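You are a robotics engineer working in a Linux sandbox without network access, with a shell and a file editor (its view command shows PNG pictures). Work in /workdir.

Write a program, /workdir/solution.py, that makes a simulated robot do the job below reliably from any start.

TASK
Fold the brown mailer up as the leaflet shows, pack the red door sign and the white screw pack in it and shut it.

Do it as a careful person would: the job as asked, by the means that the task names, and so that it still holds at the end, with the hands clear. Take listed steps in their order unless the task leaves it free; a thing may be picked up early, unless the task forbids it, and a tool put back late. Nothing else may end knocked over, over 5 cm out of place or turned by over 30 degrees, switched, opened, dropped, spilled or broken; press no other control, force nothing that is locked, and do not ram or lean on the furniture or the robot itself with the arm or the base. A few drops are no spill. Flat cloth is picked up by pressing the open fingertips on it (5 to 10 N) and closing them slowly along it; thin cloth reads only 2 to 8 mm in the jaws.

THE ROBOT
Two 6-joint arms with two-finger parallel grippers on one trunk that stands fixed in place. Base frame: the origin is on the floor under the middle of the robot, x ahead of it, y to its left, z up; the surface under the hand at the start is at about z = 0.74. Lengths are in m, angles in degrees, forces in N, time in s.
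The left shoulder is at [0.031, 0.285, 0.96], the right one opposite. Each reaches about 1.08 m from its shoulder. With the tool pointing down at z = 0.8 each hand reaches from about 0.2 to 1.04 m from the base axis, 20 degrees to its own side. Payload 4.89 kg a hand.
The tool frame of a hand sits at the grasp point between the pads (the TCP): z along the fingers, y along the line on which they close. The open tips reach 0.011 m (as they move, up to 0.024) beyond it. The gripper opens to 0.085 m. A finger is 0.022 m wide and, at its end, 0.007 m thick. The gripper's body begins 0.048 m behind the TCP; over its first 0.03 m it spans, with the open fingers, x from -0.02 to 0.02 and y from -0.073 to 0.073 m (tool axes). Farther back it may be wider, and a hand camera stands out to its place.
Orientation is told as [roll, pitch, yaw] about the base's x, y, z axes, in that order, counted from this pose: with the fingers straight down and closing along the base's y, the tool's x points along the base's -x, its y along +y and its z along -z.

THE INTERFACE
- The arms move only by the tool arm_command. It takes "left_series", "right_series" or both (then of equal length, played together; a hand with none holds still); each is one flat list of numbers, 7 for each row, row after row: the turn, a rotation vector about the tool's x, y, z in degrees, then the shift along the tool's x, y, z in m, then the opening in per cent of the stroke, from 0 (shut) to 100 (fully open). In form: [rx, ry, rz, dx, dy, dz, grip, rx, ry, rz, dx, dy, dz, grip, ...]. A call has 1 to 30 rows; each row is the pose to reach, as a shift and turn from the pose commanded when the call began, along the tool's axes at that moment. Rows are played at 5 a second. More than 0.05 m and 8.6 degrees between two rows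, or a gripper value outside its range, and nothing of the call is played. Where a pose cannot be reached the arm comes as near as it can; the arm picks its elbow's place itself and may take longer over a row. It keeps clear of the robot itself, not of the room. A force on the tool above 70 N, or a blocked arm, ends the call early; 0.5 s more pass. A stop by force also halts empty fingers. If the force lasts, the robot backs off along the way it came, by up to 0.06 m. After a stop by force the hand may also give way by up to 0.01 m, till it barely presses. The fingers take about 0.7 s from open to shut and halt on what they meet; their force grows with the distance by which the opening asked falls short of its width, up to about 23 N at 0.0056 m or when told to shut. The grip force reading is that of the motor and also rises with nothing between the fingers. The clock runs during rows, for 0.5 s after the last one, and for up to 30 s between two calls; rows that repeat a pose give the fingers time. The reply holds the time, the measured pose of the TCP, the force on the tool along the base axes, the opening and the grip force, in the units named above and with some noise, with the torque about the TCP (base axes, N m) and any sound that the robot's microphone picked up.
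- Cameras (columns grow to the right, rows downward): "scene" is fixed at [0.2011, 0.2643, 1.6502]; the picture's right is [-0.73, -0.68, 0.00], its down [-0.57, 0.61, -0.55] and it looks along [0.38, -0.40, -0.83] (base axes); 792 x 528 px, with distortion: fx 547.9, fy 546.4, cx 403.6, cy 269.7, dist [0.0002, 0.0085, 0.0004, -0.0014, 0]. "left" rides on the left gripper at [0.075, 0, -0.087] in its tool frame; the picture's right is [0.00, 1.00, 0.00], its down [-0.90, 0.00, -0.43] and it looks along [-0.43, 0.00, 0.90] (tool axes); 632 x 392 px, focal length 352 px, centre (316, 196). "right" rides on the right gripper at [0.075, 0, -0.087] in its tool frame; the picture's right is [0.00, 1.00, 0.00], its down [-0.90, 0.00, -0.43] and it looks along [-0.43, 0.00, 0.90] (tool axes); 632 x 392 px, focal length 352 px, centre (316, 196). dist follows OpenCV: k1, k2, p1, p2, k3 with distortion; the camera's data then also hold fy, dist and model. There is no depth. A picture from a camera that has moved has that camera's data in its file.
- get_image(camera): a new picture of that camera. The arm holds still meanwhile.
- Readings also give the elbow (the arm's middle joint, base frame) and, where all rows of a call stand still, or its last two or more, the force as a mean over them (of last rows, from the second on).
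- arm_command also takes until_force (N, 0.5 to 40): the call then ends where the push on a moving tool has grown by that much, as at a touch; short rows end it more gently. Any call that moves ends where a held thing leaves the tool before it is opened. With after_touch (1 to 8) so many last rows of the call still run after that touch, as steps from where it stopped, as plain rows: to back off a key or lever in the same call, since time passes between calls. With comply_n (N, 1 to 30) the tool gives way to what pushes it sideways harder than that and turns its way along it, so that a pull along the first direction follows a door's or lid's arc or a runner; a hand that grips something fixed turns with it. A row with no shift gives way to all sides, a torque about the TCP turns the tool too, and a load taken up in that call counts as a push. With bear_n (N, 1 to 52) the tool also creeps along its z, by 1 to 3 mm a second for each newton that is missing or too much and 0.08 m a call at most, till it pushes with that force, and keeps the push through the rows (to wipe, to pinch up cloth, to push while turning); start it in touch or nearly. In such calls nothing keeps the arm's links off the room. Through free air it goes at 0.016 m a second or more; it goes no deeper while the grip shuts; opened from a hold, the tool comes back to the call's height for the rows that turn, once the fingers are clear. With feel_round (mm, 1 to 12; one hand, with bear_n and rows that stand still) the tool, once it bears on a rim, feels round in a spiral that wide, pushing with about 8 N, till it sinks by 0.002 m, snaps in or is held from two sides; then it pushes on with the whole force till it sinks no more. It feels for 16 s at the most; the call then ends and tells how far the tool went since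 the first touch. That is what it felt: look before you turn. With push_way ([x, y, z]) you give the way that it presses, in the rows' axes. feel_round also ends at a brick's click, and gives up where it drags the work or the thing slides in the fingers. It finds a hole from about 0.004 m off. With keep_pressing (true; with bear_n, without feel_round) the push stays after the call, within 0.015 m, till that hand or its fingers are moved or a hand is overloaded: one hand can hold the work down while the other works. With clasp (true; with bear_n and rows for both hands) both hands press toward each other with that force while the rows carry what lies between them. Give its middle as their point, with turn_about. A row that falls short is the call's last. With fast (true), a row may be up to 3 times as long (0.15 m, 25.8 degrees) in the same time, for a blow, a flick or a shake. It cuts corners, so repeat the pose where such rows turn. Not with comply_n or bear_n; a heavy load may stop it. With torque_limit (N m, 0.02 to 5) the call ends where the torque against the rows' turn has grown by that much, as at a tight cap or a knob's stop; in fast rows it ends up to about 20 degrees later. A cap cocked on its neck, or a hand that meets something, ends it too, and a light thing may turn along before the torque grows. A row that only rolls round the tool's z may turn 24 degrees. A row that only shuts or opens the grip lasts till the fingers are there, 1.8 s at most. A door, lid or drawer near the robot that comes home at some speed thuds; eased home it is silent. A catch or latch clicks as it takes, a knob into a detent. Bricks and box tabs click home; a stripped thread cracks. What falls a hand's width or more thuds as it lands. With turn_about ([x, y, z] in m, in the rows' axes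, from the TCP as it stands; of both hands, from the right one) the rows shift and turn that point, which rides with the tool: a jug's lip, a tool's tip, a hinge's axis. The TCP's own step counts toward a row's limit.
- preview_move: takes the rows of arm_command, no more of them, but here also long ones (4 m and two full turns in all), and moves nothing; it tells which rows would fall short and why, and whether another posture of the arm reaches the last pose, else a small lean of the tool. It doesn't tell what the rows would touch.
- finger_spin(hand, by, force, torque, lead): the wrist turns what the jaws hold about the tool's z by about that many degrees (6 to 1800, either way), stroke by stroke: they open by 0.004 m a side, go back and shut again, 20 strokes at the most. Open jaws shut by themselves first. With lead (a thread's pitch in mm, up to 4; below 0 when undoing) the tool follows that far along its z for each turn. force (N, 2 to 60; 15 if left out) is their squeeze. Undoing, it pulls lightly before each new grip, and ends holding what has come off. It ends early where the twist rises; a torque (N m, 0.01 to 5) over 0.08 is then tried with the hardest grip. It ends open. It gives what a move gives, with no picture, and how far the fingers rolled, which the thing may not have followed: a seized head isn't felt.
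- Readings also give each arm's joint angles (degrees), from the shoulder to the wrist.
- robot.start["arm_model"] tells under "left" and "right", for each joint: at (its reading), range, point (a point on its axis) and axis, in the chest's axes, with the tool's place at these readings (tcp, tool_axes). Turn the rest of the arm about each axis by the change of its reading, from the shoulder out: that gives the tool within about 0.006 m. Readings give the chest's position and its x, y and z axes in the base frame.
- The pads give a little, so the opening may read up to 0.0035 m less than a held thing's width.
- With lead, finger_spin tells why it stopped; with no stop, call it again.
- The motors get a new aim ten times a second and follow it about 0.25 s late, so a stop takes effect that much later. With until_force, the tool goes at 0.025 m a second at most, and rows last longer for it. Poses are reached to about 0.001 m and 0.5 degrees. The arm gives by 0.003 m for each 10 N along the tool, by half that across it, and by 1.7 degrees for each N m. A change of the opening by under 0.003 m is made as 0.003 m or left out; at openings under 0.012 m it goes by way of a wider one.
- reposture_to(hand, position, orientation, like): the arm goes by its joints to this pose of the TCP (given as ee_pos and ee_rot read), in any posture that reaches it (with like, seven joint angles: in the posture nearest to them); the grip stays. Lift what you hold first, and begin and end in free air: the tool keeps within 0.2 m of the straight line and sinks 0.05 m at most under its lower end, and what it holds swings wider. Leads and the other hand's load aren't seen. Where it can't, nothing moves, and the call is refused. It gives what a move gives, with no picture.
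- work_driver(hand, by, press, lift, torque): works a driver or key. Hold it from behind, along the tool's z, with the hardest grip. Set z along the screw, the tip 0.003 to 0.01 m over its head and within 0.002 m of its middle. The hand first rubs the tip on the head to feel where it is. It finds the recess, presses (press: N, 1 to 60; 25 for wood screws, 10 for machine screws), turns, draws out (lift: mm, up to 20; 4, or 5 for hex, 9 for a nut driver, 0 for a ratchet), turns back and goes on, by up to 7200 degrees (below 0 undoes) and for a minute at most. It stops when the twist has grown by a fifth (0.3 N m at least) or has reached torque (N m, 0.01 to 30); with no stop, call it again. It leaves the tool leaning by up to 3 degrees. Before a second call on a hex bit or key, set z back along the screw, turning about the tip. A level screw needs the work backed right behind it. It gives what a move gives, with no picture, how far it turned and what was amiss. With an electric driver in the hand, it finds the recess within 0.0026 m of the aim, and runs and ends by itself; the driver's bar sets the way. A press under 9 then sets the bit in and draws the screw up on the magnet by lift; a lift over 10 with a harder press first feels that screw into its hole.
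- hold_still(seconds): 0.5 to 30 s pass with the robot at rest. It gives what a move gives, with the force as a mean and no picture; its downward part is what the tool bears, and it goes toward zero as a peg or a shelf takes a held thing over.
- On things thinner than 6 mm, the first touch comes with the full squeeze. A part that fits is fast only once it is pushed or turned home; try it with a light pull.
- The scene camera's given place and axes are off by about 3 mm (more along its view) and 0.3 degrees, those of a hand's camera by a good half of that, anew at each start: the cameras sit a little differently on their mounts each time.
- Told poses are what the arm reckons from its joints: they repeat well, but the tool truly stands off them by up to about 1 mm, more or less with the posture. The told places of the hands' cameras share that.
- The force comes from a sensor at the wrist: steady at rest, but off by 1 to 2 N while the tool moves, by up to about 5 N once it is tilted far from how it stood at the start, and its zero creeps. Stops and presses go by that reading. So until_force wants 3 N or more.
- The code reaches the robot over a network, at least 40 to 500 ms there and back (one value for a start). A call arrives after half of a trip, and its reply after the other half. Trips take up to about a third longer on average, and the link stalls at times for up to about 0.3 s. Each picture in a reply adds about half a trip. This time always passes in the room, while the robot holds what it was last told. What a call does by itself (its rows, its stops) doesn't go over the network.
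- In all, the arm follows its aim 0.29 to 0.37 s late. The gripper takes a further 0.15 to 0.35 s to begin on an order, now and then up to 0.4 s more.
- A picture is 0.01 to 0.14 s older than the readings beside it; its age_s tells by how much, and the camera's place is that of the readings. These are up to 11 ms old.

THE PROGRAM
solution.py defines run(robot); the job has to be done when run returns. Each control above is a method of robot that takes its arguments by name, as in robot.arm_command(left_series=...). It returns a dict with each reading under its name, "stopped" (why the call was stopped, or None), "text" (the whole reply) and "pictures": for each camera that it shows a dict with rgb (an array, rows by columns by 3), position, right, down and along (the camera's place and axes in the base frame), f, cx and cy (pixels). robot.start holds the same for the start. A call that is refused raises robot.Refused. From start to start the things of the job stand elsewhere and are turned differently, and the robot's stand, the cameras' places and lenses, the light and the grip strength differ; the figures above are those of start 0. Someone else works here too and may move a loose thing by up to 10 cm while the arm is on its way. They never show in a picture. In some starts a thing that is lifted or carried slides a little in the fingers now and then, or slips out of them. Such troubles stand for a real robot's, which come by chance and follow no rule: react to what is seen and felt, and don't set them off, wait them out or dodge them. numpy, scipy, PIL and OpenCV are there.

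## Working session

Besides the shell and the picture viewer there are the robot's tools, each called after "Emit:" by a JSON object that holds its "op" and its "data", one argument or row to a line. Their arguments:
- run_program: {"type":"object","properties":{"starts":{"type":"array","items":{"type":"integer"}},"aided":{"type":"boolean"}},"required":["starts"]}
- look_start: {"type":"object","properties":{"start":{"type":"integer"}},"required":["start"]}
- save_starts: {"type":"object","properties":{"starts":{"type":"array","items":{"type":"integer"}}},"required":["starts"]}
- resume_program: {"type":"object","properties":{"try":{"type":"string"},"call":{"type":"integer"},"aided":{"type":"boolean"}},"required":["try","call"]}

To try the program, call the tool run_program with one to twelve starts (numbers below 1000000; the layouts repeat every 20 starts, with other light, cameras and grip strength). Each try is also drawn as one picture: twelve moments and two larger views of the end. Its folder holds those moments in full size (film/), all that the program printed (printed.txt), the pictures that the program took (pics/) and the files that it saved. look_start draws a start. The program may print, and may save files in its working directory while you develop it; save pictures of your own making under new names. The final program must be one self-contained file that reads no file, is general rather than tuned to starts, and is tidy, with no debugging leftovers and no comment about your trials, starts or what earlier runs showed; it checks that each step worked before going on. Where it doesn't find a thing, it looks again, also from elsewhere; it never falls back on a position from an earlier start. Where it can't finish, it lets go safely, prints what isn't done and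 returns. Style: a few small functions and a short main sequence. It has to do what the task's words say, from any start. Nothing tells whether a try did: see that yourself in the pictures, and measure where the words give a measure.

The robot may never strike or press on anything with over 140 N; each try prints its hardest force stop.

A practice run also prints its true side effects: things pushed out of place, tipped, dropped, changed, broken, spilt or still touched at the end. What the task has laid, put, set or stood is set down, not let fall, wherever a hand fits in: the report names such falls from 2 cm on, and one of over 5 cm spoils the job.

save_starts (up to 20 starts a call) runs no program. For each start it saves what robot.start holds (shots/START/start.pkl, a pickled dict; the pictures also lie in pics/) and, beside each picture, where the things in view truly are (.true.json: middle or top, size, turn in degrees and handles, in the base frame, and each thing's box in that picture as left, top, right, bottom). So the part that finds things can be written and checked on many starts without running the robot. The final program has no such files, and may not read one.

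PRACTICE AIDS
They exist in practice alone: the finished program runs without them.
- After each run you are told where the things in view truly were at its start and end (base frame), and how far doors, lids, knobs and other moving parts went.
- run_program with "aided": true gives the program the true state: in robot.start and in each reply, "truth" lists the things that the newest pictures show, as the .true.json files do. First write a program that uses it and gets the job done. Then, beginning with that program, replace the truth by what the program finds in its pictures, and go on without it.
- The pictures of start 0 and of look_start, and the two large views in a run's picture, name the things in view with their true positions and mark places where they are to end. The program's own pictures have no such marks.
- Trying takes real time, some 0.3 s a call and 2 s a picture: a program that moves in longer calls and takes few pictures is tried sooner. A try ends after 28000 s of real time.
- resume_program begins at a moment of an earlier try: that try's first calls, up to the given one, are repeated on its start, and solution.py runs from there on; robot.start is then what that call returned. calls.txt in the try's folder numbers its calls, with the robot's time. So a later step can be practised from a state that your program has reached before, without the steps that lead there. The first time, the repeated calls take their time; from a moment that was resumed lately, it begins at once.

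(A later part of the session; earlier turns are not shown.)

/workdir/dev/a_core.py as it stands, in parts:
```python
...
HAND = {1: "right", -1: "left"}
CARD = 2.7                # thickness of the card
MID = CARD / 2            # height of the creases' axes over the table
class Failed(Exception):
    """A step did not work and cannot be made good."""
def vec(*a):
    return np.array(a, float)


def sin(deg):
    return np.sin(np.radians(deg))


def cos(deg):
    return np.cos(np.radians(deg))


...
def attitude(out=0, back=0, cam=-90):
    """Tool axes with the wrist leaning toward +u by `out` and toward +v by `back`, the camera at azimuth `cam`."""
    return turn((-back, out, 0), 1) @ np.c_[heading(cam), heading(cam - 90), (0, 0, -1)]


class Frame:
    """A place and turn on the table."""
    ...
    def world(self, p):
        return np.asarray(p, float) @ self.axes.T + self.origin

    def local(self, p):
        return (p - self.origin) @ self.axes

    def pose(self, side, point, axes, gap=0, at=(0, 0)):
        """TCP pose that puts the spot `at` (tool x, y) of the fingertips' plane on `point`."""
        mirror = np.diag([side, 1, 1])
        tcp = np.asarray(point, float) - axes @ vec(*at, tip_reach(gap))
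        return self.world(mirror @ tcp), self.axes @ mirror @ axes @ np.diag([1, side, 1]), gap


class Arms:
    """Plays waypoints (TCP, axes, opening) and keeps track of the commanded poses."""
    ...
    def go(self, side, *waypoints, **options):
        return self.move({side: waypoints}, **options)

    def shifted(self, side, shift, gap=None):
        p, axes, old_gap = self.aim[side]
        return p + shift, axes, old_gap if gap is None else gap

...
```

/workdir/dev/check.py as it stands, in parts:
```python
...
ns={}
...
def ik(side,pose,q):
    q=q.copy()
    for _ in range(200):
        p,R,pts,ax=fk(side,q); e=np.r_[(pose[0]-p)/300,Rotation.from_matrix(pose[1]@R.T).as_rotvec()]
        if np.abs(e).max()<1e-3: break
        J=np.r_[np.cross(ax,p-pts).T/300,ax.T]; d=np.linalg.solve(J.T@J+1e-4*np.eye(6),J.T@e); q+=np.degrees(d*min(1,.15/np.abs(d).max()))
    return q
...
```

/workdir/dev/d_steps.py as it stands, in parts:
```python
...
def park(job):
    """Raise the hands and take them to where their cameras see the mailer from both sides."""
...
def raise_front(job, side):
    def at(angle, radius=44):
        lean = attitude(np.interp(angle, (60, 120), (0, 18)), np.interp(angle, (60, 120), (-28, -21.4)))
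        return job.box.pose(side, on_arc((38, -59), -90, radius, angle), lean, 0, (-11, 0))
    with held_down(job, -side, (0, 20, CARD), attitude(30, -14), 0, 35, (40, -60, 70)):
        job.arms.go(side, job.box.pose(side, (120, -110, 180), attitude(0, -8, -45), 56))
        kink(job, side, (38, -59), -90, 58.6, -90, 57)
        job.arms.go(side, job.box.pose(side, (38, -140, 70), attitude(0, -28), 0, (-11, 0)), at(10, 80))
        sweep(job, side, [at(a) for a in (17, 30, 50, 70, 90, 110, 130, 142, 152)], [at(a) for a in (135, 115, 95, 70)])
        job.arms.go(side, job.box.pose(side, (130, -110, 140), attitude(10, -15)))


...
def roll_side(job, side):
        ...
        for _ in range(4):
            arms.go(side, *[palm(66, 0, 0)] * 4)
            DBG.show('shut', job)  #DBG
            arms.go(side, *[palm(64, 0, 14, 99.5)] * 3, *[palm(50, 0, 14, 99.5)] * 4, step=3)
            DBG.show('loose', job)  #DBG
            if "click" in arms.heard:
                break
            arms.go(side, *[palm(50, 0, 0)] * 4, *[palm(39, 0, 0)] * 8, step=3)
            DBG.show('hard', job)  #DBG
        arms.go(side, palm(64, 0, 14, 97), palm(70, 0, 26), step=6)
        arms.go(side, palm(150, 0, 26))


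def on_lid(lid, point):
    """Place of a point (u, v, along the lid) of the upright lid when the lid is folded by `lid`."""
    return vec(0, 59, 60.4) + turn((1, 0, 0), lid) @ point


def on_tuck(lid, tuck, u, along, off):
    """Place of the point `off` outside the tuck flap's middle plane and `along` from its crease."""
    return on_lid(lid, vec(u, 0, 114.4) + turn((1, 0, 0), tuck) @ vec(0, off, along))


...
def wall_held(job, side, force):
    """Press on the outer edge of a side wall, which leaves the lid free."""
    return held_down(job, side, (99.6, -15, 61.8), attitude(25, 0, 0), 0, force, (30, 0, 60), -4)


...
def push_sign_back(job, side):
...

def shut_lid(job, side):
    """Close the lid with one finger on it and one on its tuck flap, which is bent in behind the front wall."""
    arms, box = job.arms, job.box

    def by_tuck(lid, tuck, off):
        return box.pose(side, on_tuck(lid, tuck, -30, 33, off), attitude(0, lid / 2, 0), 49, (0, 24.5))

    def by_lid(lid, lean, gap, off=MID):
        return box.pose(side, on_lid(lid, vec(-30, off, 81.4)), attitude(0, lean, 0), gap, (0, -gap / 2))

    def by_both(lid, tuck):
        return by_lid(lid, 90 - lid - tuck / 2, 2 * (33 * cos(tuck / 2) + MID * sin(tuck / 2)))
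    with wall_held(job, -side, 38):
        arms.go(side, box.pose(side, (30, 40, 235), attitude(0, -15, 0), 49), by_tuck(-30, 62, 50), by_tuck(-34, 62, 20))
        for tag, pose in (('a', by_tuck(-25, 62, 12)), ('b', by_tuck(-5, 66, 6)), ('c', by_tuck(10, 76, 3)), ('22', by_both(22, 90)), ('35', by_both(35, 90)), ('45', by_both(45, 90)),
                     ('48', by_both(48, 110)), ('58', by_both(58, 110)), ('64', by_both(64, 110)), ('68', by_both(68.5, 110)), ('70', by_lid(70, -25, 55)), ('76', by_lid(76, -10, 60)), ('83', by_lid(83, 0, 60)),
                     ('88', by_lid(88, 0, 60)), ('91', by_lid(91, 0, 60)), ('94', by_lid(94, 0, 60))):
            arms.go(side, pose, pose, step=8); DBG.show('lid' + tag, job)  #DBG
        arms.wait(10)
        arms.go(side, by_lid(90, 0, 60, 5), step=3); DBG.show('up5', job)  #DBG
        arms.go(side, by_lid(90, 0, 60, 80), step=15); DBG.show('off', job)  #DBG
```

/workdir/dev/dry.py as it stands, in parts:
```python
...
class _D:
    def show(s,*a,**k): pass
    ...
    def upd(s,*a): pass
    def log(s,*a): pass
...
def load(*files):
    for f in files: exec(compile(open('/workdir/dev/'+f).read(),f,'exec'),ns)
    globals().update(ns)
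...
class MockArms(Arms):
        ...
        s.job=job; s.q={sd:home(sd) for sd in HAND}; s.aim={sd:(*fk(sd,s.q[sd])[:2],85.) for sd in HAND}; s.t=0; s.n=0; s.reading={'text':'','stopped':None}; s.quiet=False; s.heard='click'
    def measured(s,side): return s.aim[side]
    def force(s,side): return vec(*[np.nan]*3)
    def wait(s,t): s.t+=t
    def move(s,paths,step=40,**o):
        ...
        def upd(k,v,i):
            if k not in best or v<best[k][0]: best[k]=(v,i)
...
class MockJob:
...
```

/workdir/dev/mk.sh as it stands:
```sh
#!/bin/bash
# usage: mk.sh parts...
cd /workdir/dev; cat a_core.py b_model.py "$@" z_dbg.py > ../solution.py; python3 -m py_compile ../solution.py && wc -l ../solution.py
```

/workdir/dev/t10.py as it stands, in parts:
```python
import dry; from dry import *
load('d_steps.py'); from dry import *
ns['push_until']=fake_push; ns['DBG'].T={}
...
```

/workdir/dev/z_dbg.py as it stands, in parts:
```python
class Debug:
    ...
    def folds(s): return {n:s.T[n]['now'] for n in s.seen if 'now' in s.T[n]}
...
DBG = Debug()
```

```bash
cd /workdir/dev; python3 - <<'E'
s=open('d_steps.py').read()
def rep(a,b):
    global s
    assert s.count(a)>=1,a
    s=s.replace(a,b)
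def block(name,new):
    global s
    i=s.index('def %s('%name); j=s.find('\n\n\n',i); j=len(s) if j<0 else j
    s=s[:i]+new.strip('\n')+s[j:]
rep("attitude(30, -14), 0, 35, (40, -60, 70))","attitude(31, -14), 0, 35, (40, -60, 70))")
rep("(38, -59)","(43, -59)"); rep("(38, -140, 70)","(43, -140, 70)")
block('slide','''
def slide(job, goal):
    """Press on both side flaps and draw the mailer over the table."""
    def both(share, h):
        frame = Frame(*job.box.origin + (goal.origin - job.box.origin) * share, job.box.yaw + (goal.yaw - job.box.yaw) * share)
        return {side: frame.pose(side, (175, 0, CARD + h), attitude(15, 0, 0), 85, (11, 0)) for side in HAND}
    for step, stations in ((40, [both(0, 120), both(0, 8)]), (4, [both(0, 0), both(0, -4)]),
                           (8, [both(share, -4) for share in np.linspace(0, 1, 9)]), (10, [both(1, 30)])):
        job.arms.move({side: [station[side] for station in stations] for side in HAND}, step)
        DBG.show('slide', job)  #DBG
    job.box = goal
''')
rep('''            DBG.show('hard', job)  #DBG
''','''            DBG.show('hard', job)  #DBG
        else:
            raise Failed("the tabs did not click into their slots")
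''')
block('carry','''
def carry(job, thing, goal, way):
    """Pick a thing up, take it along `way` (places in the goal's frame) and set it down at the goal's origin."""
    arms, place = job.arms, job.inspect(thing)
    side = 1 if place.origin[1] < job.box.origin[1] else -1

    def at(frame, h, gap, v=0):
        ways = [Frame(*frame.world((0, v, 0)), frame.yaw + half).pose(side, (0, 0, h), attitude(0, 0, thing.cam), thing.span)
                for half in (0, 180)]
        return max(ways, key=lambda pose: pose[1][:, 0] @ (-1, -side, 0))[:2] + (gap,)

    def check_grip():
        DBG.show('grip', job)  #DBG
        if abs(arms.measured(side)[2] - thing.span) > 5:
            raise Failed("the %s is not in the fingers" % thing.name)
    arms.go(side, at(place, 110, 85), at(place, 30, 85))
    arms.go(side, at(place, 5, 85), *[at(place, 5, 0)] * 5, step=10)
    check_grip()
    arms.go(side, at(place, 20, 0), at(place, way[0][1], 0), *[at(goal, h, 0, v) for v, h in way], at(goal, 20, 0), step=25)
    check_grip()
    arms.go(side, at(goal, 3, 0), step=3, until_force=4)
    DBG.show('down', job)  #DBG
    arms.go(side, *[arms.shifted(side, 0, thing.span + 7)] * 4)
    arms.go(side, at(goal, 30, thing.span + 7), *[at(goal, h, thing.span + 7, v) for v, h in way[::-1]], step=15)


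def pack(job, thing, v):
    carry(job, thing, Frame(*job.box.world((0, v, CARD)), job.box.yaw), ((-70 - v, 85), (0, 78)))
''')
block('shut_lid','''
def shut_lid(job, side):
    """Close the lid with one finger on it and one on its tuck flap, which is bent in behind the front wall."""
    arms, box = job.arms, job.box

    def by_tuck(lid, tuck, off):
        return box.pose(side, on_tuck(lid, tuck, -30, 33, off), attitude(0, lid / 2, 0), 49, (0, 24.5))

    def by_lid(lid, lean=0, gap=60, off=MID):
        return box.pose(side, on_lid(lid, vec(-30, off, 81.4)), attitude(0, lean, 0), gap, (0, -gap / 2))

    def by_both(lid, tuck):
        return by_lid(lid, 90 - lid - tuck / 2, 2 * (33 * cos(tuck / 2) + MID * sin(tuck / 2)))
    with wall_held(job, -side, 38):
        arms.go(side, box.pose(side, (30, 40, 260), attitude(0, -15, 0), 49), by_tuck(-30, 62, 50), by_tuck(-34, 62, 20))
        arms.go(side, by_tuck(-25, 62, 12), by_tuck(-5, 66, 6), by_tuck(10, 76, 3), by_both(22, 90), by_both(35, 90),
                by_both(45, 90), *[by_both(48, 110)] * 4, step=8)
        DBG.show('lid48', job)  #DBG
        arms.go(side, by_both(58, 110), by_both(64, 110), *[by_both(68.5, 110)] * 2, step=5)
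        DBG.show('lid68', job)  #DBG
        arms.go(side, by_lid(70, -25, 55), by_lid(76, -10), by_lid(83), by_lid(88), by_lid(94), step=4)
        DBG.show('lid94', job)  #DBG
        arms.wait(5)
        arms.go(side, by_lid(90, off=5), by_lid(90, off=80), step=15)
''')
open('d_steps.py','w').write(s)
E
cat > m_truth.py <<'E'


import pickle
from collections import namedtuple
Thing = namedtuple("Thing", "name length width height span cam")
SIGN, PACK = Thing("red door sign", 130, 52, 16, 52, 0), Thing("white screw pack", 60, 40, 17, 60, -90)
LEAF = {(547,-54):880,(466,-37):730,(431,129):820,(486,-84):845,(560,63):855,(555,-154):865,(456,-108):865,(392,-8):700,(446,-136):730,(492,-97):755,
        (466,-31):770,(541,-8):865,(460,-28):825,(388,-50):760,(446,34):780,(382,-105):745,(481,-8):780,(494,92):800,(502,-56):790,(490,-183):780}


class Job:
    def __init__(self, robot):
        self.robot, self.arms, self.n = robot, Arms(robot), 0
        DBG.upd(robot.start)
        self.box, self.folds, self.places = Frame(480, -30, 740, -90), {}, {}

    def shoot(self, tag, sides=(1, -1)):
        pics, seen = {}, []
        for side in sides:
            r = self.robot.get_image(camera=HAND[side]); DBG.upd(r); pics[side] = r["pictures"][HAND[side]]; seen += DBG.seen
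        DBG.seen = list(set(seen))
        f = DBG.frame(); self.n += 1
        pickle.dump(dict(tag=tag, pics=pics, box=(*f.origin, f.yaw), before=(*self.box.origin, self.box.yaw), T={n: DBG.T[n] for n in DBG.seen}, folds={n: t['now'] for n, t in DBG.T.items() if 'now' in t},
                         hands={s: self.arms.measured(s) for s in HAND}), open('look_%02d.pkl' % self.n, 'wb'))
        DBG.show('%d:%s' % (self.n, tag), self, False)
        self.box = f
        self.folds = {n: t['now'] for n, t in DBG.T.items() if 'now' in t}
        self.places = {t: Frame(*vec(*DBG.T[t.name]['centre']) * 1000 - (0, 0, t.height / 2), DBG.T[t.name]['yaw']) for t in (SIGN, PACK) if t.name in DBG.T}
        DBG.log('   box', f.origin.round(1), round(f.yaw, 1), {t.name[:3]: (f.local(p.origin).round().tolist(), round(p.yaw - f.yaw), DBG.T[t.name]['tilt']) for t, p in self.places.items()})

    def survey(self):
        park(self)
        self.shoot('survey')
        over = Frame(*self.box.origin, -90)
        self.arms.move({side: [over.pose(side, (150, 60, 340), attitude(8, 0, 0))] for side in HAND})
        self.shoot('turned')
        self.depth = LEAF[min(LEAF, key=lambda k: np.linalg.norm(self.box.origin[:2] - k))]

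    def look(self, expected):
        park(self)
        self.shoot('look')

    def inspect(self, thing):
        p = self.places[thing]; side = 1 if p.origin[1] < self.box.origin[1] else -1
        self.arms.go(side, Frame(*p.origin, -90).pose(side, (0, 40, 170), attitude(0, 12), 85))
        self.shoot('inspect', (side,))
        return self.places[thing]
E
cat > e_main.py <<'E'


# ---------------------------------------------------------------- the job

def let_go(job):
    """Open the fingers a little and draw both hands back along their own axes."""
    arms = job.arms
    arms.move({side: [arms.shifted(side, 0, min(arms.measured(side)[2] + 15, 85))] * 3 for side in HAND})
    arms.move({side: [arms.shifted(side, -arms.aim[side][1][:, 2] * 70)] for side in HAND}, 15)


def attempt(job, name, action, done, folds=None, tries=3):
    """Do a step, and again while the cameras do not show it done. `folds` are the angles that it should leave."""
    for _ in range(tries):
        if done():
            return
        DBG.log('==', name)  #DBG
        try:
            action()
        except Failed as trouble:
            print("%s: %s" % (name, trouble))
            DBG.log('FAILED', trouble)  #DBG
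            let_go(job)
        job.look(folds or {})
    if not done():
        raise Failed("could not " + name)


def fold(job, name, action, side, folds, slack=20):
    """A step that is done when the panels stand within `slack` of these angles."""
    attempt(job, name, lambda: action(job, side),
            lambda: all(abs(job.folds.get(panel, 0) - angle) < slack for panel, angle in folds.items()), folds)


def place_mailer(job, x, y):
    goal = Frame(x, y, job.box.origin[2], -90)
    attempt(job, "set the mailer square", lambda: slide(job, goal),
            lambda: np.linalg.norm(job.box.origin - goal.origin) < 15 and abs(job.box.yaw - goal.yaw) < 4, tries=5)


def corners(frame, thing):
    return frame.world([(u * thing.length / 2, v * thing.width / 2, 0) for u in (-1, 1) for v in (-1, 1)])


def make_room(job):
    """Choose the y for the work between the sign and the pack, and set either aside if it lies too near."""
    right, left = sorted((SIGN, PACK), key=lambda thing: job.places[thing].origin[1])
    y = np.clip((corners(job.places[right], right)[:, 1].max() + corners(job.places[left], left)[:, 1].min()) / 2, -100, 80)
    for thing in (SIGN, PACK):
        x, old_y, z = job.places[thing].origin
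        goal = Frame(x, y + np.sign(old_y - y) * 310, z, 0)
        attempt(job, "set the %s aside" % thing.name, lambda: carry(job, thing, goal, ((0, 25),)),
                lambda: np.abs(corners(job.places[thing], thing)[:, 1] - y).min() > 255)
    return y


def fold_mailer(job):
    y = make_room(job)
    worker = 1 if y < 0 else -1
    place_mailer(job, max(min(430, job.depth - 340), job.box.origin[0] - 100, 365), y)
    fold(job, "lift the tuck flap", lift_tuck, worker, {"tuck": 36})
    fold(job, "raise the back wall", raise_back, worker, {"back": 83})
    place_mailer(job, np.clip(job.depth - 200, 505, 535), y)
    fold(job, "raise the front wall", raise_front, worker, {"front": 85})
    for side, hand in HAND.items():
        fold(job, "fold the %s ears in" % hand, fold_ears, side, {hand + " front ear": 88, hand + " back ear": 88})
    for side, hand in HAND.items():
        fold(job, "roll the %s wall over" % hand, roll_side, side, {hand + " outer": 90, hand + " top": 88, hand + " inner": 92})
    for side, hand in HAND.items():
        fold(job, "fold the %s wing" % hand, fold_wing, side, {hand + " wing": 98})
    fold(job, "fold the tuck flap", fold_tuck, -1, {"lid": -27, "tuck": 62})


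def lies_inside(job, thing, least_v):
    u, v, _ = job.box.local(corners(job.places[thing], thing)).T
    return np.abs(u).max() < 88 and least_v < v.min() and v.max() < 62


def run(robot):
    job = Job(robot)
    try:
        job.survey()
        fold_mailer(job)
        attempt(job, "pack the door sign", lambda: pack(job, SIGN, 2), lambda: lies_inside(job, SIGN, -50))
        attempt(job, "push the door sign back", lambda: push_sign_back(job, -1), lambda: lies_inside(job, SIGN, -5))
        attempt(job, "pack the screw pack", lambda: pack(job, PACK, -26), lambda: lies_inside(job, PACK, -52))
        fold(job, "shut the lid", shut_lid, -1, {"lid": 90, "tuck": 90}, 6)
    except Failed as trouble:
        print("Not done: %s." % trouble)
E
cat > t11.py <<'E'
import dry; from dry import *
load('d_steps.py','m_truth.py','e_main.py'); from dry import *
import json
ns['push_until']=fake_push; ns['DBG'].T={}
for s in map(int,sys.argv[1:]):
    T={t['name']:t for t in json.load(open(f'/workdir/shots/{s}/pics/000_scene.true.json'))}
    fr=lambda n: Frame(T[n]['centre'][0]*1000,T[n]['centre'][1]*1000,740,T[n]['yaw'])
    b=fr('brown mailer'); J=MockJob(480,-30); print('== start',s,b.origin,b.yaw)
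    S=pickle.load(open(f'/workdir/shots/{s}/start.pkl','rb'))
    for sd in HAND: J.arms.aim[sd]=(vec(*S[HAND[sd]+'_ee_pos'])*1000,*J.arms.aim[sd][1:]); J.arms.q[sd]=ik(sd,J.arms.aim[sd],J.arms.q[sd])
    park(J); J.box=b; over=Frame(*b.origin,-90)
    J.arms.move({side: [over.pose(side, (150, 60, 340), attitude(8, 0, 0))] for side in HAND})
    J.places={t:fr(t.name) for t in (SIGN,PACK)}; J.depth=LEAF[min(LEAF,key=lambda k:np.linalg.norm(b.origin[:2]-k))]
    def inspect_(thing):
        p=J.places[thing]; side = 1 if p.origin[1] < J.box.origin[1] else -1
        J.arms.go(side, Frame(*p.origin, -90).pose(side, (0, 40, 170), attitude(0, 12), 85)); return p
    J.inspect=inspect_
    def att(job,name,action,done,folds=None,tries=3):
        if not done(): print(' ',name); action(); park(J)
    ns['attempt']=att
    y=make_room(J); x=max(min(430, J.depth - 340), b.origin[0] - 100, 365); print('  goal',x,round(y)); place_mailer(J,x,y)
    J.box=Frame(530,y,740,-90); park(J); pack(J,SIGN,2); park(J); pack(J,PACK,-26); park(J)
E
(python3 t11.py 0 1 2 3 4 5 6 7 8 9 > /tmp/o1 2>&1 & python3 t11.py 10 11 12 13 14 15 16 17 18 19 > /tmp/o2 2>&1; wait); cat /tmp/o1 /tmp/o2 | grep -v "set the mailer" | cut -c1-170
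```

```text
Traceback (most recent call last):
  File "/workdir/dev/t11.py", line 6, in <module>
    T={t['name']:t for t in json.load(open(f'/workdir/shots/{s}/pics/000_scene.true.json'))}
       ~^^^^^^^^
TypeError: string indices must be integers, not 'str'
Traceback (most recent call last):
  File "/workdir/dev/t11.py", line 6, in <module>
    T={t['name']:t for t in json.load(open(f'/workdir/shots/{s}/pics/000_scene.true.json'))}
       ~^^^^^^^^
TypeError: string indices must be integers, not 'str'
```

```bash
cd /workdir/dev; sed -i "s/000_scene.true.json'))}/000_scene.true.json'))['things']}/" t11.py
(python3 t11.py 0 1 2 3 4 5 6 7 8 9 > /tmp/o1 2>&1 & python3 t11.py 10 11 12 13 14 15 16 17 18 19 > /tmp/o2 2>&1; wait); cat /tmp/o1 /tmp/o2 | grep -v "set the mailer" | cut -c1-170
```

```text
== start 0 [547. -54. 740.] -127.0
  set the red door sign aside
Traceback (most recent call last):
  File "/workdir/dev/t11.py", line 21, in <module>
    y=make_room(J); x=max(min(430, J.depth - 340), b.origin[0] - 100, 365); print('  goal',x,round(y)); place_mailer(J,x,y)
  File "e_main.py", line 52, in make_room
    attempt(job, "set the %s aside" % thing.name, lambda: carry(job, thing, goal, ((0, 25),)),
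    ~~~~~~~^^^^^^^^^^^^^^^^^^^^^^^^^^^^^^^^^^^^^^^^^^^^^^^^^^^^^^^^^^^^^^^^^^^^^^^^^^^^^^^^^^^
  File "/workdir/dev/t11.py", line 19, in att
    if not done(): print(' ',name); action(); park(J)
                                    ~~~~~~^^
  File "e_main.py", line 52, in <lambda>
    attempt(job, "set the %s aside" % thing.name, lambda: carry(job, thing, goal, ((0, 25),)),
                                                          ~~~~~^^^^^^^^^^^^^^^^^^^^^^^^^^^^^^
  File "d_steps.py", line 241, in carry
    check_grip()
    ~~~~~~~~~~^^
  File "d_steps.py", line 238, in check_grip
    raise Failed("the %s is not in the fingers" % thing.name)
Failed: the red door sign is not in the fingers
== start 10 [466. -31. 740.] -62.0
  goal 430 -23
Traceback (most recent call last):
  File "/workdir/dev/t11.py", line 22, in <module>
    J.box=Frame(530,y,740,-90); park(J); pack(J,SIGN,2); park(J); pack(J,PACK,-26); park(J)
                                         ~~~~^^^^^^^^^^
  File "d_steps.py", line 251, in pack
    carry(job, thing, Frame(*job.box.world((0, v, CARD)), job.box.yaw), ((-70 - v, 85), (0, 78)))
    ~~~~~^^^^^^^^^^^^^^^^^^^^^^^^^^^^^^^^^^^^^^^^^^^^^^^^^^^^^^^^^^^^^^^^^^^^^^^^^^^^^^^^^^^^^^^^
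  File "d_steps.py", line 241, in carry
    check_grip()
    ~~~~~~~~~~^^
  File "d_steps.py", line 238, in check_grip
    raise Failed("the %s is not in the fingers" % thing.name)
Failed: the red door sign is not in the fingers
```

```bash
cd /workdir/dev; sed -i "s/    def measured(s,side): return s.aim\[side\]/    def measured(s,side): return (*s.aim[side][:2],56)/" dry.py
(python3 t11.py 0 1 2 3 4 5 6 7 8 9 > /tmp/o1 2>&1 & python3 t11.py 10 11 12 13 14 15 16 17 18 19 > /tmp/o2 2>&1; wait); cat /tmp/o1 /tmp/o2 | grep -v "set the mailer" | cut -c1-170
```

```text
== start 0 [547. -54. 740.] -127.0
  set the red door sign aside
  set the white screw pack aside
  goal 447.0 -75
== start 1 [466. -37. 740.] -136.0
  goal 390 -39
== start 2 [431. 129. 740.] -91.0
  goal 430 79
== start 3 [486. -84. 740.] -88.0
  goal 430 -54
== start 4 [560.  63. 740.] -64.0
  goal 460.0 29
== start 5 [ 555. -154.  740.] -67.0
  goal 455.0 -100
== start 6 [ 456. -108.  740.] -104.0
  goal 430 -54
== start 7 [392.  -8. 740.] -128.0
  goal 365 -8
== start 8 [ 446. -136.  740.] -68.0
  goal 390 -80
== start 9 [492. -97. 740.] -66.0
  goal 415 -81
== start 10 [466. -31. 740.] -62.0
  goal 430 -23
== start 11 [541.  -8. 740.] -139.0
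  goal 441.0 -52
== start 12 [460. -28. 740.] -112.0
  goal 430 41
== start 13 [388. -50. 740.] -49.0
  goal 420 -73
== start 14 [446.  34. 740.] -32.0
  goal 430 80
== start 15 [ 382. -105.  740.] -100.0
  goal 405 -77
   slide:91<<lambda>:37 ELBOWr 6@2/3
   slide:91<<lambda>:37 ELBOWr 6@0/9
== start 16 [481.  -8. 740.] -102.0
  set the red door sign aside
  set the white screw pack aside
  goal 430 46
== start 17 [494.  92. 740.] -115.0
  goal 430 71
== start 18 [502. -56. 740.] -79.0
  goal 430 -100
== start 19 [ 490. -183.  740.] -73.0
  set the red door sign aside
  goal 430 -100
```

```bash
cd /workdir/dev; python3 - <<'E'
s=open('e_main.py').read()
a=s.index("    y = np.clip((corners"); b=s.index("\n",a)
s=s[:a]+'''    low, high = corners(job.places[right], right)[:, 1].max(), corners(job.places[left], left)[:, 1].min()
    y = np.clip(min((low + high) / 2, high - 262), -100, 80)'''+s[b:]
open('e_main.py','w').write(s)
E
./mk.sh d_steps.py m_truth.py e_main.py
```

```text
658 ../solution.py
```

Emit:
{"op": "run_program", "data": {
  "starts": [7,0,14,15,19,11],
  "aided": true
}}

```text
start 7: the program ran to its end; ended at 630 s after 269 calls; force stops 1, the hardest at 70 N; side effects: none; picture: runs/041_start7/film.png
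truly, at the start (base frame, m): brown mailer middle [0.392, -0.008, 0.741], turned -128.0 degrees; red door sign middle [0.466, 0.317, 0.748], turned -78.0 degrees; brown mailer inside top [0.395, -0.011, 0.743], turned -128.0 degrees; white screw pack middle [0.433, -0.301, 0.748], turned -126.0 degrees; brown mailer tuck flap middle [0.596, -0.168, 0.741], turned to -0.0 degrees (shut 90.0, open 0.0); brown mailer lid middle [0.53, -0.117, 0.741], turned to -0.0 degrees (shut 90.0, open 0.0); brown mailer right lid wing middle [0.464, -0.203, 0.741], turned to 0.0 degrees (shut 90.0, open 0.0); brown mailer left inner wall middle [0.512, 0.144, 0.741], turned to 0.0 degrees (shut 90.0, open 0.0); brown mailer left wall top middle [0.492, 0.118, 0.741], turned to 0.0 degrees (shut 90.0, open 0.0); brown mailer left front ear middle [0.399, 0.141, 0.741], turned to -0.0 degrees (shut 90.0, open 0.0); orange t-shirt middle [0.597, -0.59, 0.775], its own corners (two of the hem, then the upper outer ends) [[0.517, -0.585, 0.742], [0.592, -0.567, 0.741], [0.614, -0.688, 0.741], [0.537, -0.517, 0.743]], the middle of its top edge [0.689, -0.642, 0.742], 17% lying open; brown mailer left outer wall middle [0.471, 0.092, 0.741], turned to -0.0 degrees (shut 90.0, open 0.0); brown mailer left lid wing middle [0.598, -0.032, 0.741], turned to 0.0 degrees (shut 90.0, open 0.0); brown mailer left back ear middle [0.536, 0.033, 0.741], turned to 0.0 degrees (shut 90.0, open 0.0); brown mailer back wall middle [0.462, -0.063, 0.741], turned to -0.0 degrees (shut 90.0, open 0.0); mailer leaflet middle [0.836, 0.051, 0.873], turned -98.0 degrees
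truly, at the end (base frame, m): brown mailer left wall top middle [0.428, 0.087, 0.801], turned to 82.7 degrees (shut 90.0, open 0.0); brown mailer right wall top middle [0.449, -0.102, 0.801], turned to 85.7 degrees (shut 90.0, open 0.0); brown mailer left lid wing middle [0.429, 0.077, 0.777], turned to 95.3 degrees (shut 90.0, open 0.0); brown mailer left outer wall middle [0.427, 0.09, 0.771], turned to 89.6 degrees (shut 90.0, open 0.0); brown mailer right lid wing middle [0.448, -0.092, 0.777], turned to 95.9 degrees (shut 90.0, open 0.0); brown mailer right outer wall middle [0.45, -0.106, 0.771], turned to 89.5 degrees (shut 90.0, open 0.0); brown mailer left inner wall middle [0.428, 0.083, 0.772], turned to 96.5 degrees (shut 90.0, open 0.0); brown mailer right inner wall middle [0.449, -0.099, 0.772], turned to 93.5 degrees (shut 90.0, open 0.0); brown mailer lid middle [0.439, -0.008, 0.798], turned to 91.2 degrees (shut 90.0, open 0.0); brown mailer back wall middle [0.497, -0.001, 0.771], turned to 91.1 degrees (shut 90.0, open 0.0); brown mailer front wall middle [0.38, -0.015, 0.771], turned to 89.3 degrees (shut 90.0, open 0.0); brown mailer tuck flap middle [0.383, -0.014, 0.77], turned to 88.4 degrees (shut 90.0, open 0.0)
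truly, parts that move: brown mailer tuck flap turns from 90 (shut) to 0 (open) degrees: -0 at the start, -0 to 108.2 on the way, 88.4 at the end; brown mailer lid turns from 90 (shut) to 0 (open) degrees: -0 at the start, -48.3 to 91.3 on the way, 91.2 at the end; brown mailer right lid wing turns from 90 (shut) to 0 (open) degrees: 0 at the start, 0 to 164.1 on the way, 95.9 at the end; brown mailer left inner wall turns from 90 (shut) to 0 (open) degrees: 0 at the start, 0 to 131.2 on the way, 96.5 at the end; brown mailer left wall top turns from 90 (shut) to 0 (open) degrees: 0 at the start, -1.3 to 84 on the way, 82.7 at the end; brown mailer left front ear turns from 90 (shut) to 0 (open) degrees: -0 at the start, -26.6 to 149.6 on the way, 89.5 at the end; brown mailer left outer wall turns from 90 (shut) to 0 (open) degrees: -0 at the start, -0.1 to 90.5 on the way, 89.6 at the end; brown mailer left lid wing turns from 90 (shut) to 0 (open) degrees: 0 at the start, 0 to 162.5 on the way, 95.3 at the end
roll the right wall over: a move was stopped: stopped in row 3 (left hand): the force on the tool passed its limit at 70 N (the readings are from after the stop); the commanded pose is now the measured one

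start 0: the program ran to its end; ended at 300 s after 151 calls; force stops 0; side effects: none; picture: runs/041_start0/film.png
truly, at the start (base frame, m): brown mailer middle [0.547, -0.054, 0.741], turned -127.0 degrees; red door sign middle [0.582, 0.224, 0.748], turned 154.0 degrees; brown mailer inside top [0.551, -0.056, 0.743], turned -127.0 degrees; white screw pack middle [0.614, -0.355, 0.748], turned -103.0 degrees; brown mailer right lid wing middle [0.624, -0.246, 0.741], turned to 0.0 degrees (shut 90.0, open 0.0); brown mailer right back ear middle [0.545, -0.203, 0.741], turned to 0.0 degrees (shut 90.0, open 0.0); brown mailer lid middle [0.688, -0.158, 0.741], turned to -0.0 degrees (shut 90.0, open 0.0); brown mailer back wall middle [0.618, -0.106, 0.741], turned to -0.0 degrees (shut 90.0, open 0.0); brown mailer right outer wall middle [0.471, -0.156, 0.741], turned to -0.0 degrees (shut 90.0, open 0.0); brown mailer right wall top middle [0.451, -0.183, 0.741], turned to 0.0 degrees (shut 90.0, open 0.0); brown mailer tuck flap middle [0.755, -0.208, 0.741], turned to -0.0 degrees (shut 90.0, open 0.0); brown mailer right inner wall middle [0.432, -0.209, 0.741], turned to 0.0 degrees (shut 90.0, open 0.0); brown mailer left inner wall middle [0.662, 0.102, 0.741], turned to 0.0 degrees (shut 90.0, open 0.0); brown mailer left wall top middle [0.643, 0.076, 0.741], turned to 0.0 degrees (shut 90.0, open 0.0); brown mailer left front ear middle [0.549, 0.096, 0.741], turned to -0.0 degrees (shut 90.0, open 0.0); brown mailer left outer wall middle [0.624, 0.049, 0.741], turned to -0.0 degrees (shut 90.0, open 0.0)
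truly, at the end (base frame, m): brown mailer middle [0.53, -0.091, 0.741], turned -89.0 degrees; red door sign middle [0.582, 0.224, 0.748], turned 154.0 degrees; brown mailer inside top [0.534, -0.091, 0.743], turned -89.0 degrees; white screw pack middle [0.615, -0.4, 0.748], turned 0.0 degrees; brown mailer left lid wing middle [0.606, 0.019, 0.857], turned to 0.1 degrees (shut 90.0, open 0.0); brown mailer right lid wing middle [0.608, -0.199, 0.857], turned to 0.1 degrees (shut 90.0, open 0.0); brown mailer tuck flap middle [0.602, -0.09, 0.938], turned to 24.5 degrees (shut 90.0, open 0.0); brown mailer lid middle [0.607, -0.09, 0.856], turned to 9.4 degrees (shut 90.0, open 0.0); brown mailer left back ear middle [0.594, 0.031, 0.769], turned to -1.2 degrees (shut 90.0, open 0.0); brown mailer right back ear middle [0.597, -0.211, 0.769], turned to -1.2 degrees (shut 90.0, open 0.0); brown mailer left inner wall middle [0.527, 0.102, 0.742], turned to 0.1 degrees (shut 90.0, open 0.0); brown mailer right inner wall middle [0.532, -0.284, 0.742], turned to 0.1 degrees (shut 90.0, open 0.0); brown mailer right wall top middle [0.532, -0.252, 0.742], turned to -0.1 degrees (shut 90.0, open 0.0); brown mailer left wall top middle [0.528, 0.07, 0.742], turned to -0.2 degrees (shut 90.0, open 0.0); brown mailer right outer wall middle [0.531, -0.219, 0.742], turned to 0.0 degrees (shut 90.0, open 0.0); brown mailer left outer wall middle [0.528, 0.037, 0.742], turned to 0.0 degrees (shut 90.0, open 0.0)
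truly, parts that move: brown mailer right lid wing turns from 90 (shut) to 0 (open) degrees: 0 at the start, 0 to 0.1 on the way, 0.1 at the end; brown mailer right back ear turns from 90 (shut) to 0 (open) degrees: 0 at the start, -1.3 to 0.1 on the way, -1.2 at the end; brown mailer lid turns from 90 (shut) to 0 (open) degrees: -0 at the start, -0 to 22.4 on the way, 9.4 at the end; brown mailer back wall turns from 90 (shut) to 0 (open) degrees: -0 at the start, -0 to 137.5 on the way, 76.2 at the end; brown mailer right outer wall turns from 90 (shut) to 0 (open) degrees: -0 at the start, -0 to -0 on the way, 0 at the end; brown mailer right wall top turns from 90 (shut) to 0 (open) degrees: 0 at the start, -0.4 to 0 on the way, -0.1 at the end; brown mailer tuck flap turns from 90 (shut) to 0 (open) degrees: -0 at the start, -0 to 54 on the way, 24.5 at the end; brown mailer right inner wall turns from 90 (shut) to 0 (open) degrees: 0 at the start, 0 to 0.4 on the way, 0.1 at the end
Not done: could not raise the front wall.

start 14: the program ran to its end; ended at 663 s after 262 calls; force stops 0; side effects: none; picture: runs/041_start14/film.png
truly, at the start (base frame, m): brown mailer middle [0.446, 0.034, 0.741], turned -32.0 degrees; red door sign middle [0.483, 0.395, 0.748], turned 6.0 degrees; brown mailer inside top [0.448, 0.037, 0.743], turned -32.0 degrees; white screw pack middle [0.547, -0.236, 0.748], turned -70.0 degrees; brown mailer right inner wall middle [0.61, -0.069, 0.741], turned to 0.0 degrees (shut 90.0, open 0.0); brown mailer right front ear middle [0.502, -0.105, 0.741], turned to -0.0 degrees (shut 90.0, open 0.0); brown mailer tuck flap middle [0.584, 0.253, 0.741], turned to -0.0 degrees (shut 90.0, open 0.0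); brown mailer right wall top middle [0.582, -0.052, 0.741], turned to 0.0 degrees (shut 90.0, open 0.0); brown mailer right outer wall middle [0.554, -0.035, 0.741], turned to -0.0 degrees (shut 90.0, open 0.0); brown mailer lid middle [0.54, 0.182, 0.741], turned to -0.0 degrees (shut 90.0, open 0.0); brown mailer left lid wing middle [0.448, 0.241, 0.741], turned to 0.0 degrees (shut 90.0, open 0.0); brown mailer right back ear middle [0.595, 0.043, 0.741], turned to 0.0 degrees (shut 90.0, open 0.0); brown mailer right lid wing middle [0.632, 0.125, 0.741], turned to 0.0 degrees (shut 90.0, open 0.0); brown mailer front wall middle [0.399, -0.041, 0.741], turned to 0.0 degrees (shut 90.0, open 0.0); mailer leaflet middle [0.899, -0.017, 0.873], turned -78.0 degrees; brown mailer back wall middle [0.494, 0.109, 0.741], turned to -0.0 degrees (shut 90.0, open 0.0)
truly, at the end (base frame, m): brown mailer left wall top middle [0.458, 0.191, 0.801], turned to 82.0 degrees (shut 90.0, open 0.0); brown mailer right wall top middle [0.486, 0.003, 0.801], turned to 82.6 degrees (shut 90.0, open 0.0); brown mailer left lid wing middle [0.459, 0.181, 0.777], turned to 95.7 degrees (shut 90.0, open 0.0); brown mailer left outer wall middle [0.457, 0.195, 0.771], turned to 89.6 degrees (shut 90.0, open 0.0); brown mailer right lid wing middle [0.485, 0.014, 0.777], turned to 96.0 degrees (shut 90.0, open 0.0); brown mailer right outer wall middle [0.486, 0.0, 0.771], turned to 89.6 degrees (shut 90.0, open 0.0); brown mailer left inner wall middle [0.458, 0.188, 0.772], turned to 97.3 degrees (shut 90.0, open 0.0); brown mailer right inner wall middle [0.485, 0.007, 0.772], turned to 96.6 degrees (shut 90.0, open 0.0); brown mailer lid middle [0.472, 0.097, 0.798], turned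 to 91.2 degrees (shut 90.0, open 0.0); brown mailer back wall middle [0.53, 0.106, 0.771], turned to 91.1 degrees (shut 90.0, open 0.0); brown mailer front wall middle [0.413, 0.088, 0.771], turned to 89.3 degrees (shut 90.0, open 0.0); brown mailer tuck flap middle [0.416, 0.089, 0.77], turned to 88.3 degrees (shut 90.0, open 0.0); mailer leaflet middle [0.899, -0.017, 0.873], turned -78.0 degrees
truly, parts that move: brown mailer right inner wall turns from 90 (shut) to 0 (open) degrees: 0 at the start, 0 to 124.2 on the way, 96.6 at the end; brown mailer right front ear turns from 90 (shut) to 0 (open) degrees: -0 at the start, -22.1 to 148.9 on the way, 89.5 at the end; brown mailer tuck flap turns from 90 (shut) to 0 (open) degrees: -0 at the start, -0 to 111.3 on the way, 88.3 at the end; brown mailer right wall top turns from 90 (shut) to 0 (open) degrees: 0 at the start, -1.2 to 87.3 on the way, 82.6 at the end; brown mailer right outer wall turns from 90 (shut) to 0 (open) degrees: -0 at the start, -0.1 to 91.4 on the way, 89.6 at the end; brown mailer lid turns from 90 (shut) to 0 (open) degrees: -0 at the start, -46.6 to 91.2 on the way, 91.2 at the end; brown mailer left lid wing turns from 90 (shut) to 0 (open) degrees: 0 at the start, 0 to 162.2 on the way, 95.7 at the end; brown mailer right back ear turns from 90 (shut) to 0 (open) degrees: 0 at the start, -4.5 to 146.5 on the way, 89.5 at the end

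start 15: the program ran to its end; ended at 648 s after 281 calls; force stops 0; side effects: none; picture: runs/041_start15/film.png
truly, at the start (base frame, m): brown mailer middle [0.382, -0.105, 0.741], turned -100.0 degrees; red door sign middle [0.451, 0.269, 0.748], turned 24.0 degrees; brown mailer inside top [0.386, -0.105, 0.743], turned -100.0 degrees; white screw pack middle [0.451, -0.409, 0.748], turned -67.0 degrees; brown mailer right lid wing middle [0.536, -0.243, 0.741], turned to 0.0 degrees (shut 90.0, open 0.0); brown mailer right back ear middle [0.446, -0.239, 0.741], turned to 0.0 degrees (shut 90.0, open 0.0); brown mailer right inner wall middle [0.347, -0.295, 0.741], turned to 0.0 degrees (shut 90.0, open 0.0); brown mailer right wall top middle [0.353, -0.263, 0.741], turned to 0.0 degrees (shut 90.0, open 0.0); brown mailer right outer wall middle [0.359, -0.231, 0.741], turned to -0.0 degrees (shut 90.0, open 0.0); brown mailer left back ear middle [0.489, -0.001, 0.741], turned to 0.0 degrees (shut 90.0, open 0.0); brown mailer lid middle [0.555, -0.136, 0.741], turned to -0.0 degrees (shut 90.0, open 0.0); brown mailer left lid wing middle [0.575, -0.029, 0.741], turned to 0.0 degrees (shut 90.0, open 0.0); brown mailer left inner wall middle [0.416, 0.085, 0.741], turned to 0.0 degrees (shut 90.0, open 0.0); brown mailer tuck flap middle [0.636, -0.151, 0.741], turned to -0.0 degrees (shut 90.0, open 0.0); brown mailer left wall top middle [0.411, 0.054, 0.741], turned to 0.0 degrees (shut 90.0, open 0.0); brown mailer back wall middle [0.469, -0.121, 0.741], turned to -0.0 degrees (shut 90.0, open 0.0)
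truly, at the end (base frame, m): brown mailer left wall top middle [0.469, 0.021, 0.801], turned to 81.8 degrees (shut 90.0, open 0.0); brown mailer right wall top middle [0.486, -0.168, 0.801], turned to 84.8 degrees (shut 90.0, open 0.0); brown mailer left lid wing middle [0.47, 0.01, 0.777], turned to 97.1 degrees (shut 90.0, open 0.0); brown mailer right lid wing middle [0.486, -0.158, 0.777], turned to 96.3 degrees (shut 90.0, open 0.0); brown mailer left outer wall middle [0.469, 0.025, 0.771], turned to 89.6 degrees (shut 90.0, open 0.0); brown mailer right outer wall middle [0.487, -0.172, 0.771], turned to 89.6 degrees (shut 90.0, open 0.0); brown mailer left inner wall middle [0.469, 0.018, 0.772], turned to 97.4 degrees (shut 90.0, open 0.0); brown mailer right inner wall middle [0.486, -0.165, 0.772], turned to 94.5 degrees (shut 90.0, open 0.0); brown mailer lid middle [0.478, -0.073, 0.798], turned to 91.1 degrees (shut 90.0, open 0.0); brown mailer back wall middle [0.536, -0.068, 0.771], turned to 91.2 degrees (shut 90.0, open 0.0); brown mailer front wall middle [0.419, -0.079, 0.771], turned to 89.2 degrees (shut 90.0, open 0.0); brown mailer tuck flap middle [0.422, -0.079, 0.77], turned to 88.5 degrees (shut 90.0, open 0.0); mailer leaflet middle [0.858, -0.188, 0.873], turned -99.0 degrees
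truly, parts that move: brown mailer right lid wing turns from 90 (shut) to 0 (open) degrees: 0 at the start, 0 to 163.5 on the way, 96.3 at the end; brown mailer right back ear turns from 90 (shut) to 0 (open) degrees: 0 at the start, -1.2 to 145.1 on the way, 89.5 at the end; brown mailer right inner wall turns from 90 (shut) to 0 (open) degrees: 0 at the start, 0 to 121.7 on the way, 94.5 at the end; brown mailer right wall top turns from 90 (shut) to 0 (open) degrees: 0 at the start, -1.2 to 89.3 on the way, 84.8 at the end; brown mailer right outer wall turns from 90 (shut) to 0 (open) degrees: -0 at the start, -0.1 to 90.7 on the way, 89.6 at the end; brown mailer left back ear turns from 90 (shut) to 0 (open) degrees: 0 at the start, -4.3 to 148.4 on the way, 89.5 at the end; brown mailer lid turns from 90 (shut) to 0 (open) degrees: -0 at the start, -46.8 to 91.1 on the way, 91.1 at the end; brown mailer left lid wing turns from 90 (shut) to 0 (open) degrees: 0 at the start, 0 to 164.7 on the way, 97.1 at the end

start 19: the program ran to its end; ended at 653 s after 272 calls; force stops 0; side effects: none; picture: runs/041_start19/film.png
truly, at the start (base frame, m): brown mailer middle [0.49, -0.183, 0.741], turned -73.0 degrees; red door sign middle [0.493, 0.182, 0.748], turned -110.0 degrees; brown mailer inside top [0.494, -0.182, 0.743], turned -73.0 degrees; white screw pack middle [0.522, -0.468, 0.748], turned -121.0 degrees; brown mailer right inner wall middle [0.547, -0.368, 0.741], turned to 0.0 degrees (shut 90.0, open 0.0); brown mailer left back ear middle [0.538, -0.042, 0.741], turned to 0.0 degrees (shut 90.0, open 0.0); brown mailer right wall top middle [0.538, -0.337, 0.741], turned to 0.0 degrees (shut 90.0, open 0.0);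 brown mailer left lid wing middle [0.627, -0.027, 0.741], turned to 0.0 degrees (shut 90.0, open 0.0); brown mailer right outer wall middle [0.528, -0.305, 0.741], turned to -0.0 degrees (shut 90.0, open 0.0); brown mailer right front ear middle [0.443, -0.325, 0.741], turned to -0.0 degrees (shut 90.0, open 0.0); brown mailer left wall top middle [0.443, -0.029, 0.741], turned to 0.0 degrees (shut 90.0, open 0.0); brown mailer left outer wall middle [0.452, -0.061, 0.741], turned to -0.0 degrees (shut 90.0, open 0.0); brown mailer left inner wall middle [0.433, 0.001, 0.741], turned to 0.0 degrees (shut 90.0, open 0.0); orange t-shirt middle [0.647, -0.74, 0.775], its own corners (two of the hem, then the upper outer ends) [[0.567, -0.735, 0.742], [0.642, -0.717, 0.741], [0.664, -0.838, 0.741], [0.587, -0.667, 0.743]], the middle of its top edge [0.739, -0.792, 0.742], 17% lying open; brown mailer back wall middle [0.575, -0.157, 0.741], turned to -0.0 degrees (shut 90.0, open 0.0); brown mailer lid middle [0.658, -0.131, 0.741], turned to -0.0 degrees (shut 90.0, open 0.0)
truly, at the end (base frame, m): brown mailer left wall top middle [0.462, 0.015, 0.801], turned to 81.3 degrees (shut 90.0, open 0.0); brown mailer right wall top middle [0.504, -0.171, 0.801], turned to 83.3 degrees (shut 90.0, open 0.0); brown mailer left lid wing middle [0.465, 0.005, 0.777], turned to 96.3 degrees (shut 90.0, open 0.0); brown mailer left outer wall middle [0.461, 0.018, 0.771], turned to 89.6 degrees (shut 90.0, open 0.0); brown mailer left inner wall middle [0.463, 0.011, 0.773], turned to 97.9 degrees (shut 90.0, open 0.0); brown mailer right lid wing middle [0.502, -0.16, 0.777], turned to 96.3 degrees (shut 90.0, open 0.0); brown mailer right outer wall middle [0.505, -0.174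, 0.771], turned to 89.6 degrees (shut 90.0, open 0.0); brown mailer right inner wall middle [0.504, -0.167, 0.772], turned to 96.0 degrees (shut 90.0, open 0.0); brown mailer lid middle [0.484, -0.078, 0.798], turned to 91.1 degrees (shut 90.0, open 0.0); brown mailer back wall middle [0.54, -0.065, 0.771], turned to 91.2 degrees (shut 90.0, open 0.0); brown mailer front wall middle [0.425, -0.091, 0.771], turned to 89.2 degrees (shut 90.0, open 0.0); brown mailer tuck flap middle [0.428, -0.091, 0.77], turned to 88.5 degrees (shut 90.0, open 0.0); mailer leaflet middle [0.878, -0.207, 0.873], turned -97.0 degrees
truly, parts that move: brown mailer right inner wall turns from 90 (shut) to 0 (open) degrees: 0 at the start, 0 to 119.7 on the way, 96 at the end; brown mailer left back ear turns from 90 (shut) to 0 (open) degrees: 0 at the start, -4.5 to 146.4 on the way, 89.5 at the end; brown mailer right wall top turns from 90 (shut) to 0 (open) degrees: 0 at the start, -1.2 to 85.9 on the way, 83.3 at the end; brown mailer left lid wing turns from 90 (shut) to 0 (open) degrees: 0 at the start, 0 to 163.4 on the way, 96.3 at the end; brown mailer right outer wall turns from 90 (shut) to 0 (open) degrees: -0 at the start, -0.1 to 90.8 on the way, 89.6 at the end; brown mailer right front ear turns from 90 (shut) to 0 (open) degrees: -0 at the start, -27.2 to 149 on the way, 89.5 at the end; brown mailer left wall top turns from 90 (shut) to 0 (open) degrees: 0 at the start, -1.2 to 82.3 on the way, 81.3 at the end; brown mailer left outer wall turns from 90 (shut) to 0 (open) degrees: -0 at the start, -0.1 to 90.5 on the way, 89.6 at the end
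pack the screw pack: the white screw pack is not in the fingers

start 11: the program ran to its end; ended at 614 s after 265 calls; force stops 0; side effects: none; picture: runs/041_start11/film.png
truly, at the start (base frame, m): brown mailer middle [0.541, -0.008, 0.741], turned -139.0 degrees; red door sign middle [0.551, 0.286, 0.748], turned 137.0 degrees; brown mailer inside top [0.544, -0.011, 0.743], turned -139.0 degrees; white screw pack middle [0.565, -0.359, 0.748], turned -81.0 degrees; brown mailer left front ear middle [0.576, 0.137, 0.741], turned to -0.0 degrees (shut 90.0, open 0.0); brown mailer tuck flap middle [0.709, -0.204, 0.741], turned to -0.0 degrees (shut 90.0, open 0.0); brown mailer right lid wing middle [0.573, -0.212, 0.741], turned to 0.0 degrees (shut 90.0, open 0.0); brown mailer lid middle [0.655, -0.141, 0.741], turned to -0.0 degrees (shut 90.0, open 0.0); brown mailer left wall top middle [0.663, 0.097, 0.741], turned to 0.0 degrees (shut 90.0, open 0.0); brown mailer left outer wall middle [0.638, 0.076, 0.741], turned to -0.0 degrees (shut 90.0, open 0.0); brown mailer left inner wall middle [0.688, 0.118, 0.741], turned to 0.0 degrees (shut 90.0, open 0.0); brown mailer front wall middle [0.484, 0.059, 0.741], turned to 0.0 degrees (shut 90.0, open 0.0); brown mailer right back ear middle [0.506, -0.153, 0.741], turned to 0.0 degrees (shut 90.0, open 0.0); brown mailer left lid wing middle [0.738, -0.071, 0.741], turned to 0.0 degrees (shut 90.0, open 0.0); brown mailer back wall middle [0.599, -0.075, 0.741], turned to -0.0 degrees (shut 90.0, open 0.0); brown mailer left back ear middle [0.69, 0.005, 0.741], turned to 0.0 degrees (shut 90.0, open 0.0)
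truly, at the end (base frame, m): brown mailer left wall top middle [0.462, 0.058, 0.801], turned to 81.7 degrees (shut 90.0, open 0.0); brown mailer right wall top middle [0.489, -0.13, 0.801], turned to 83.5 degrees (shut 90.0, open 0.0); brown mailer left lid wing middle [0.464, 0.048, 0.777], turned to 96.1 degrees (shut 90.0, open 0.0); brown mailer right lid wing middle [0.488, -0.12, 0.777], turned to 95.8 degrees (shut 90.0, open 0.0); brown mailer left outer wall middle [0.462, 0.061, 0.771], turned to 89.6 degrees (shut 90.0, open 0.0); brown mailer right outer wall middle [0.489, -0.134, 0.771], turned to 89.6 degrees (shut 90.0, open 0.0); brown mailer left inner wall middle [0.463, 0.054, 0.772], turned to 97.6 degrees (shut 90.0, open 0.0); brown mailer right inner wall middle [0.488, -0.127, 0.772], turned to 95.7 degrees (shut 90.0, open 0.0); brown mailer lid middle [0.476, -0.036, 0.798], turned to 91.1 degrees (shut 90.0, open 0.0); brown mailer back wall middle [0.534, -0.028, 0.771], turned to 91.1 degrees (shut 90.0, open 0.0); brown mailer front wall middle [0.417, -0.044, 0.771], turned to 89.2 degrees (shut 90.0, open 0.0); brown mailer tuck flap middle [0.42, -0.044, 0.77], turned to 88.4 degrees (shut 90.0, open 0.0)
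truly, parts that move: brown mailer left front ear turns from 90 (shut) to 0 (open) degrees: -0 at the start, -25.8 to 150.6 on the way, 89.5 at the end; brown mailer tuck flap turns from 90 (shut) to 0 (open) degrees: -0 at the start, -0 to 108.3 on the way, 88.4 at the end; brown mailer right lid wing turns from 90 (shut) to 0 (open) degrees: 0 at the start, 0 to 162.8 on the way, 95.8 at the end; brown mailer lid turns from 90 (shut) to 0 (open) degrees: -0 at the start, -46.5 to 91.2 on the way, 91.1 at the end; brown mailer left wall top turns from 90 (shut) to 0 (open) degrees: 0 at the start, -1.2 to 82.7 on the way, 81.7 at the end; brown mailer left outer wall turns from 90 (shut) to 0 (open) degrees: -0 at the start, -0.1 to 90.5 on the way, 89.6 at the end; brown mailer left inner wall turns from 90 (shut) to 0 (open) degrees: 0 at the start, 0 to 131.1 on the way, 97.6 at the end; brown mailer front wall turns from 90 (shut) to 0 (open) degrees: 0 at the start, 0 to 145.6 on the way, 89.2 at the end
pack the door sign: the red door sign is not in the fingers
```

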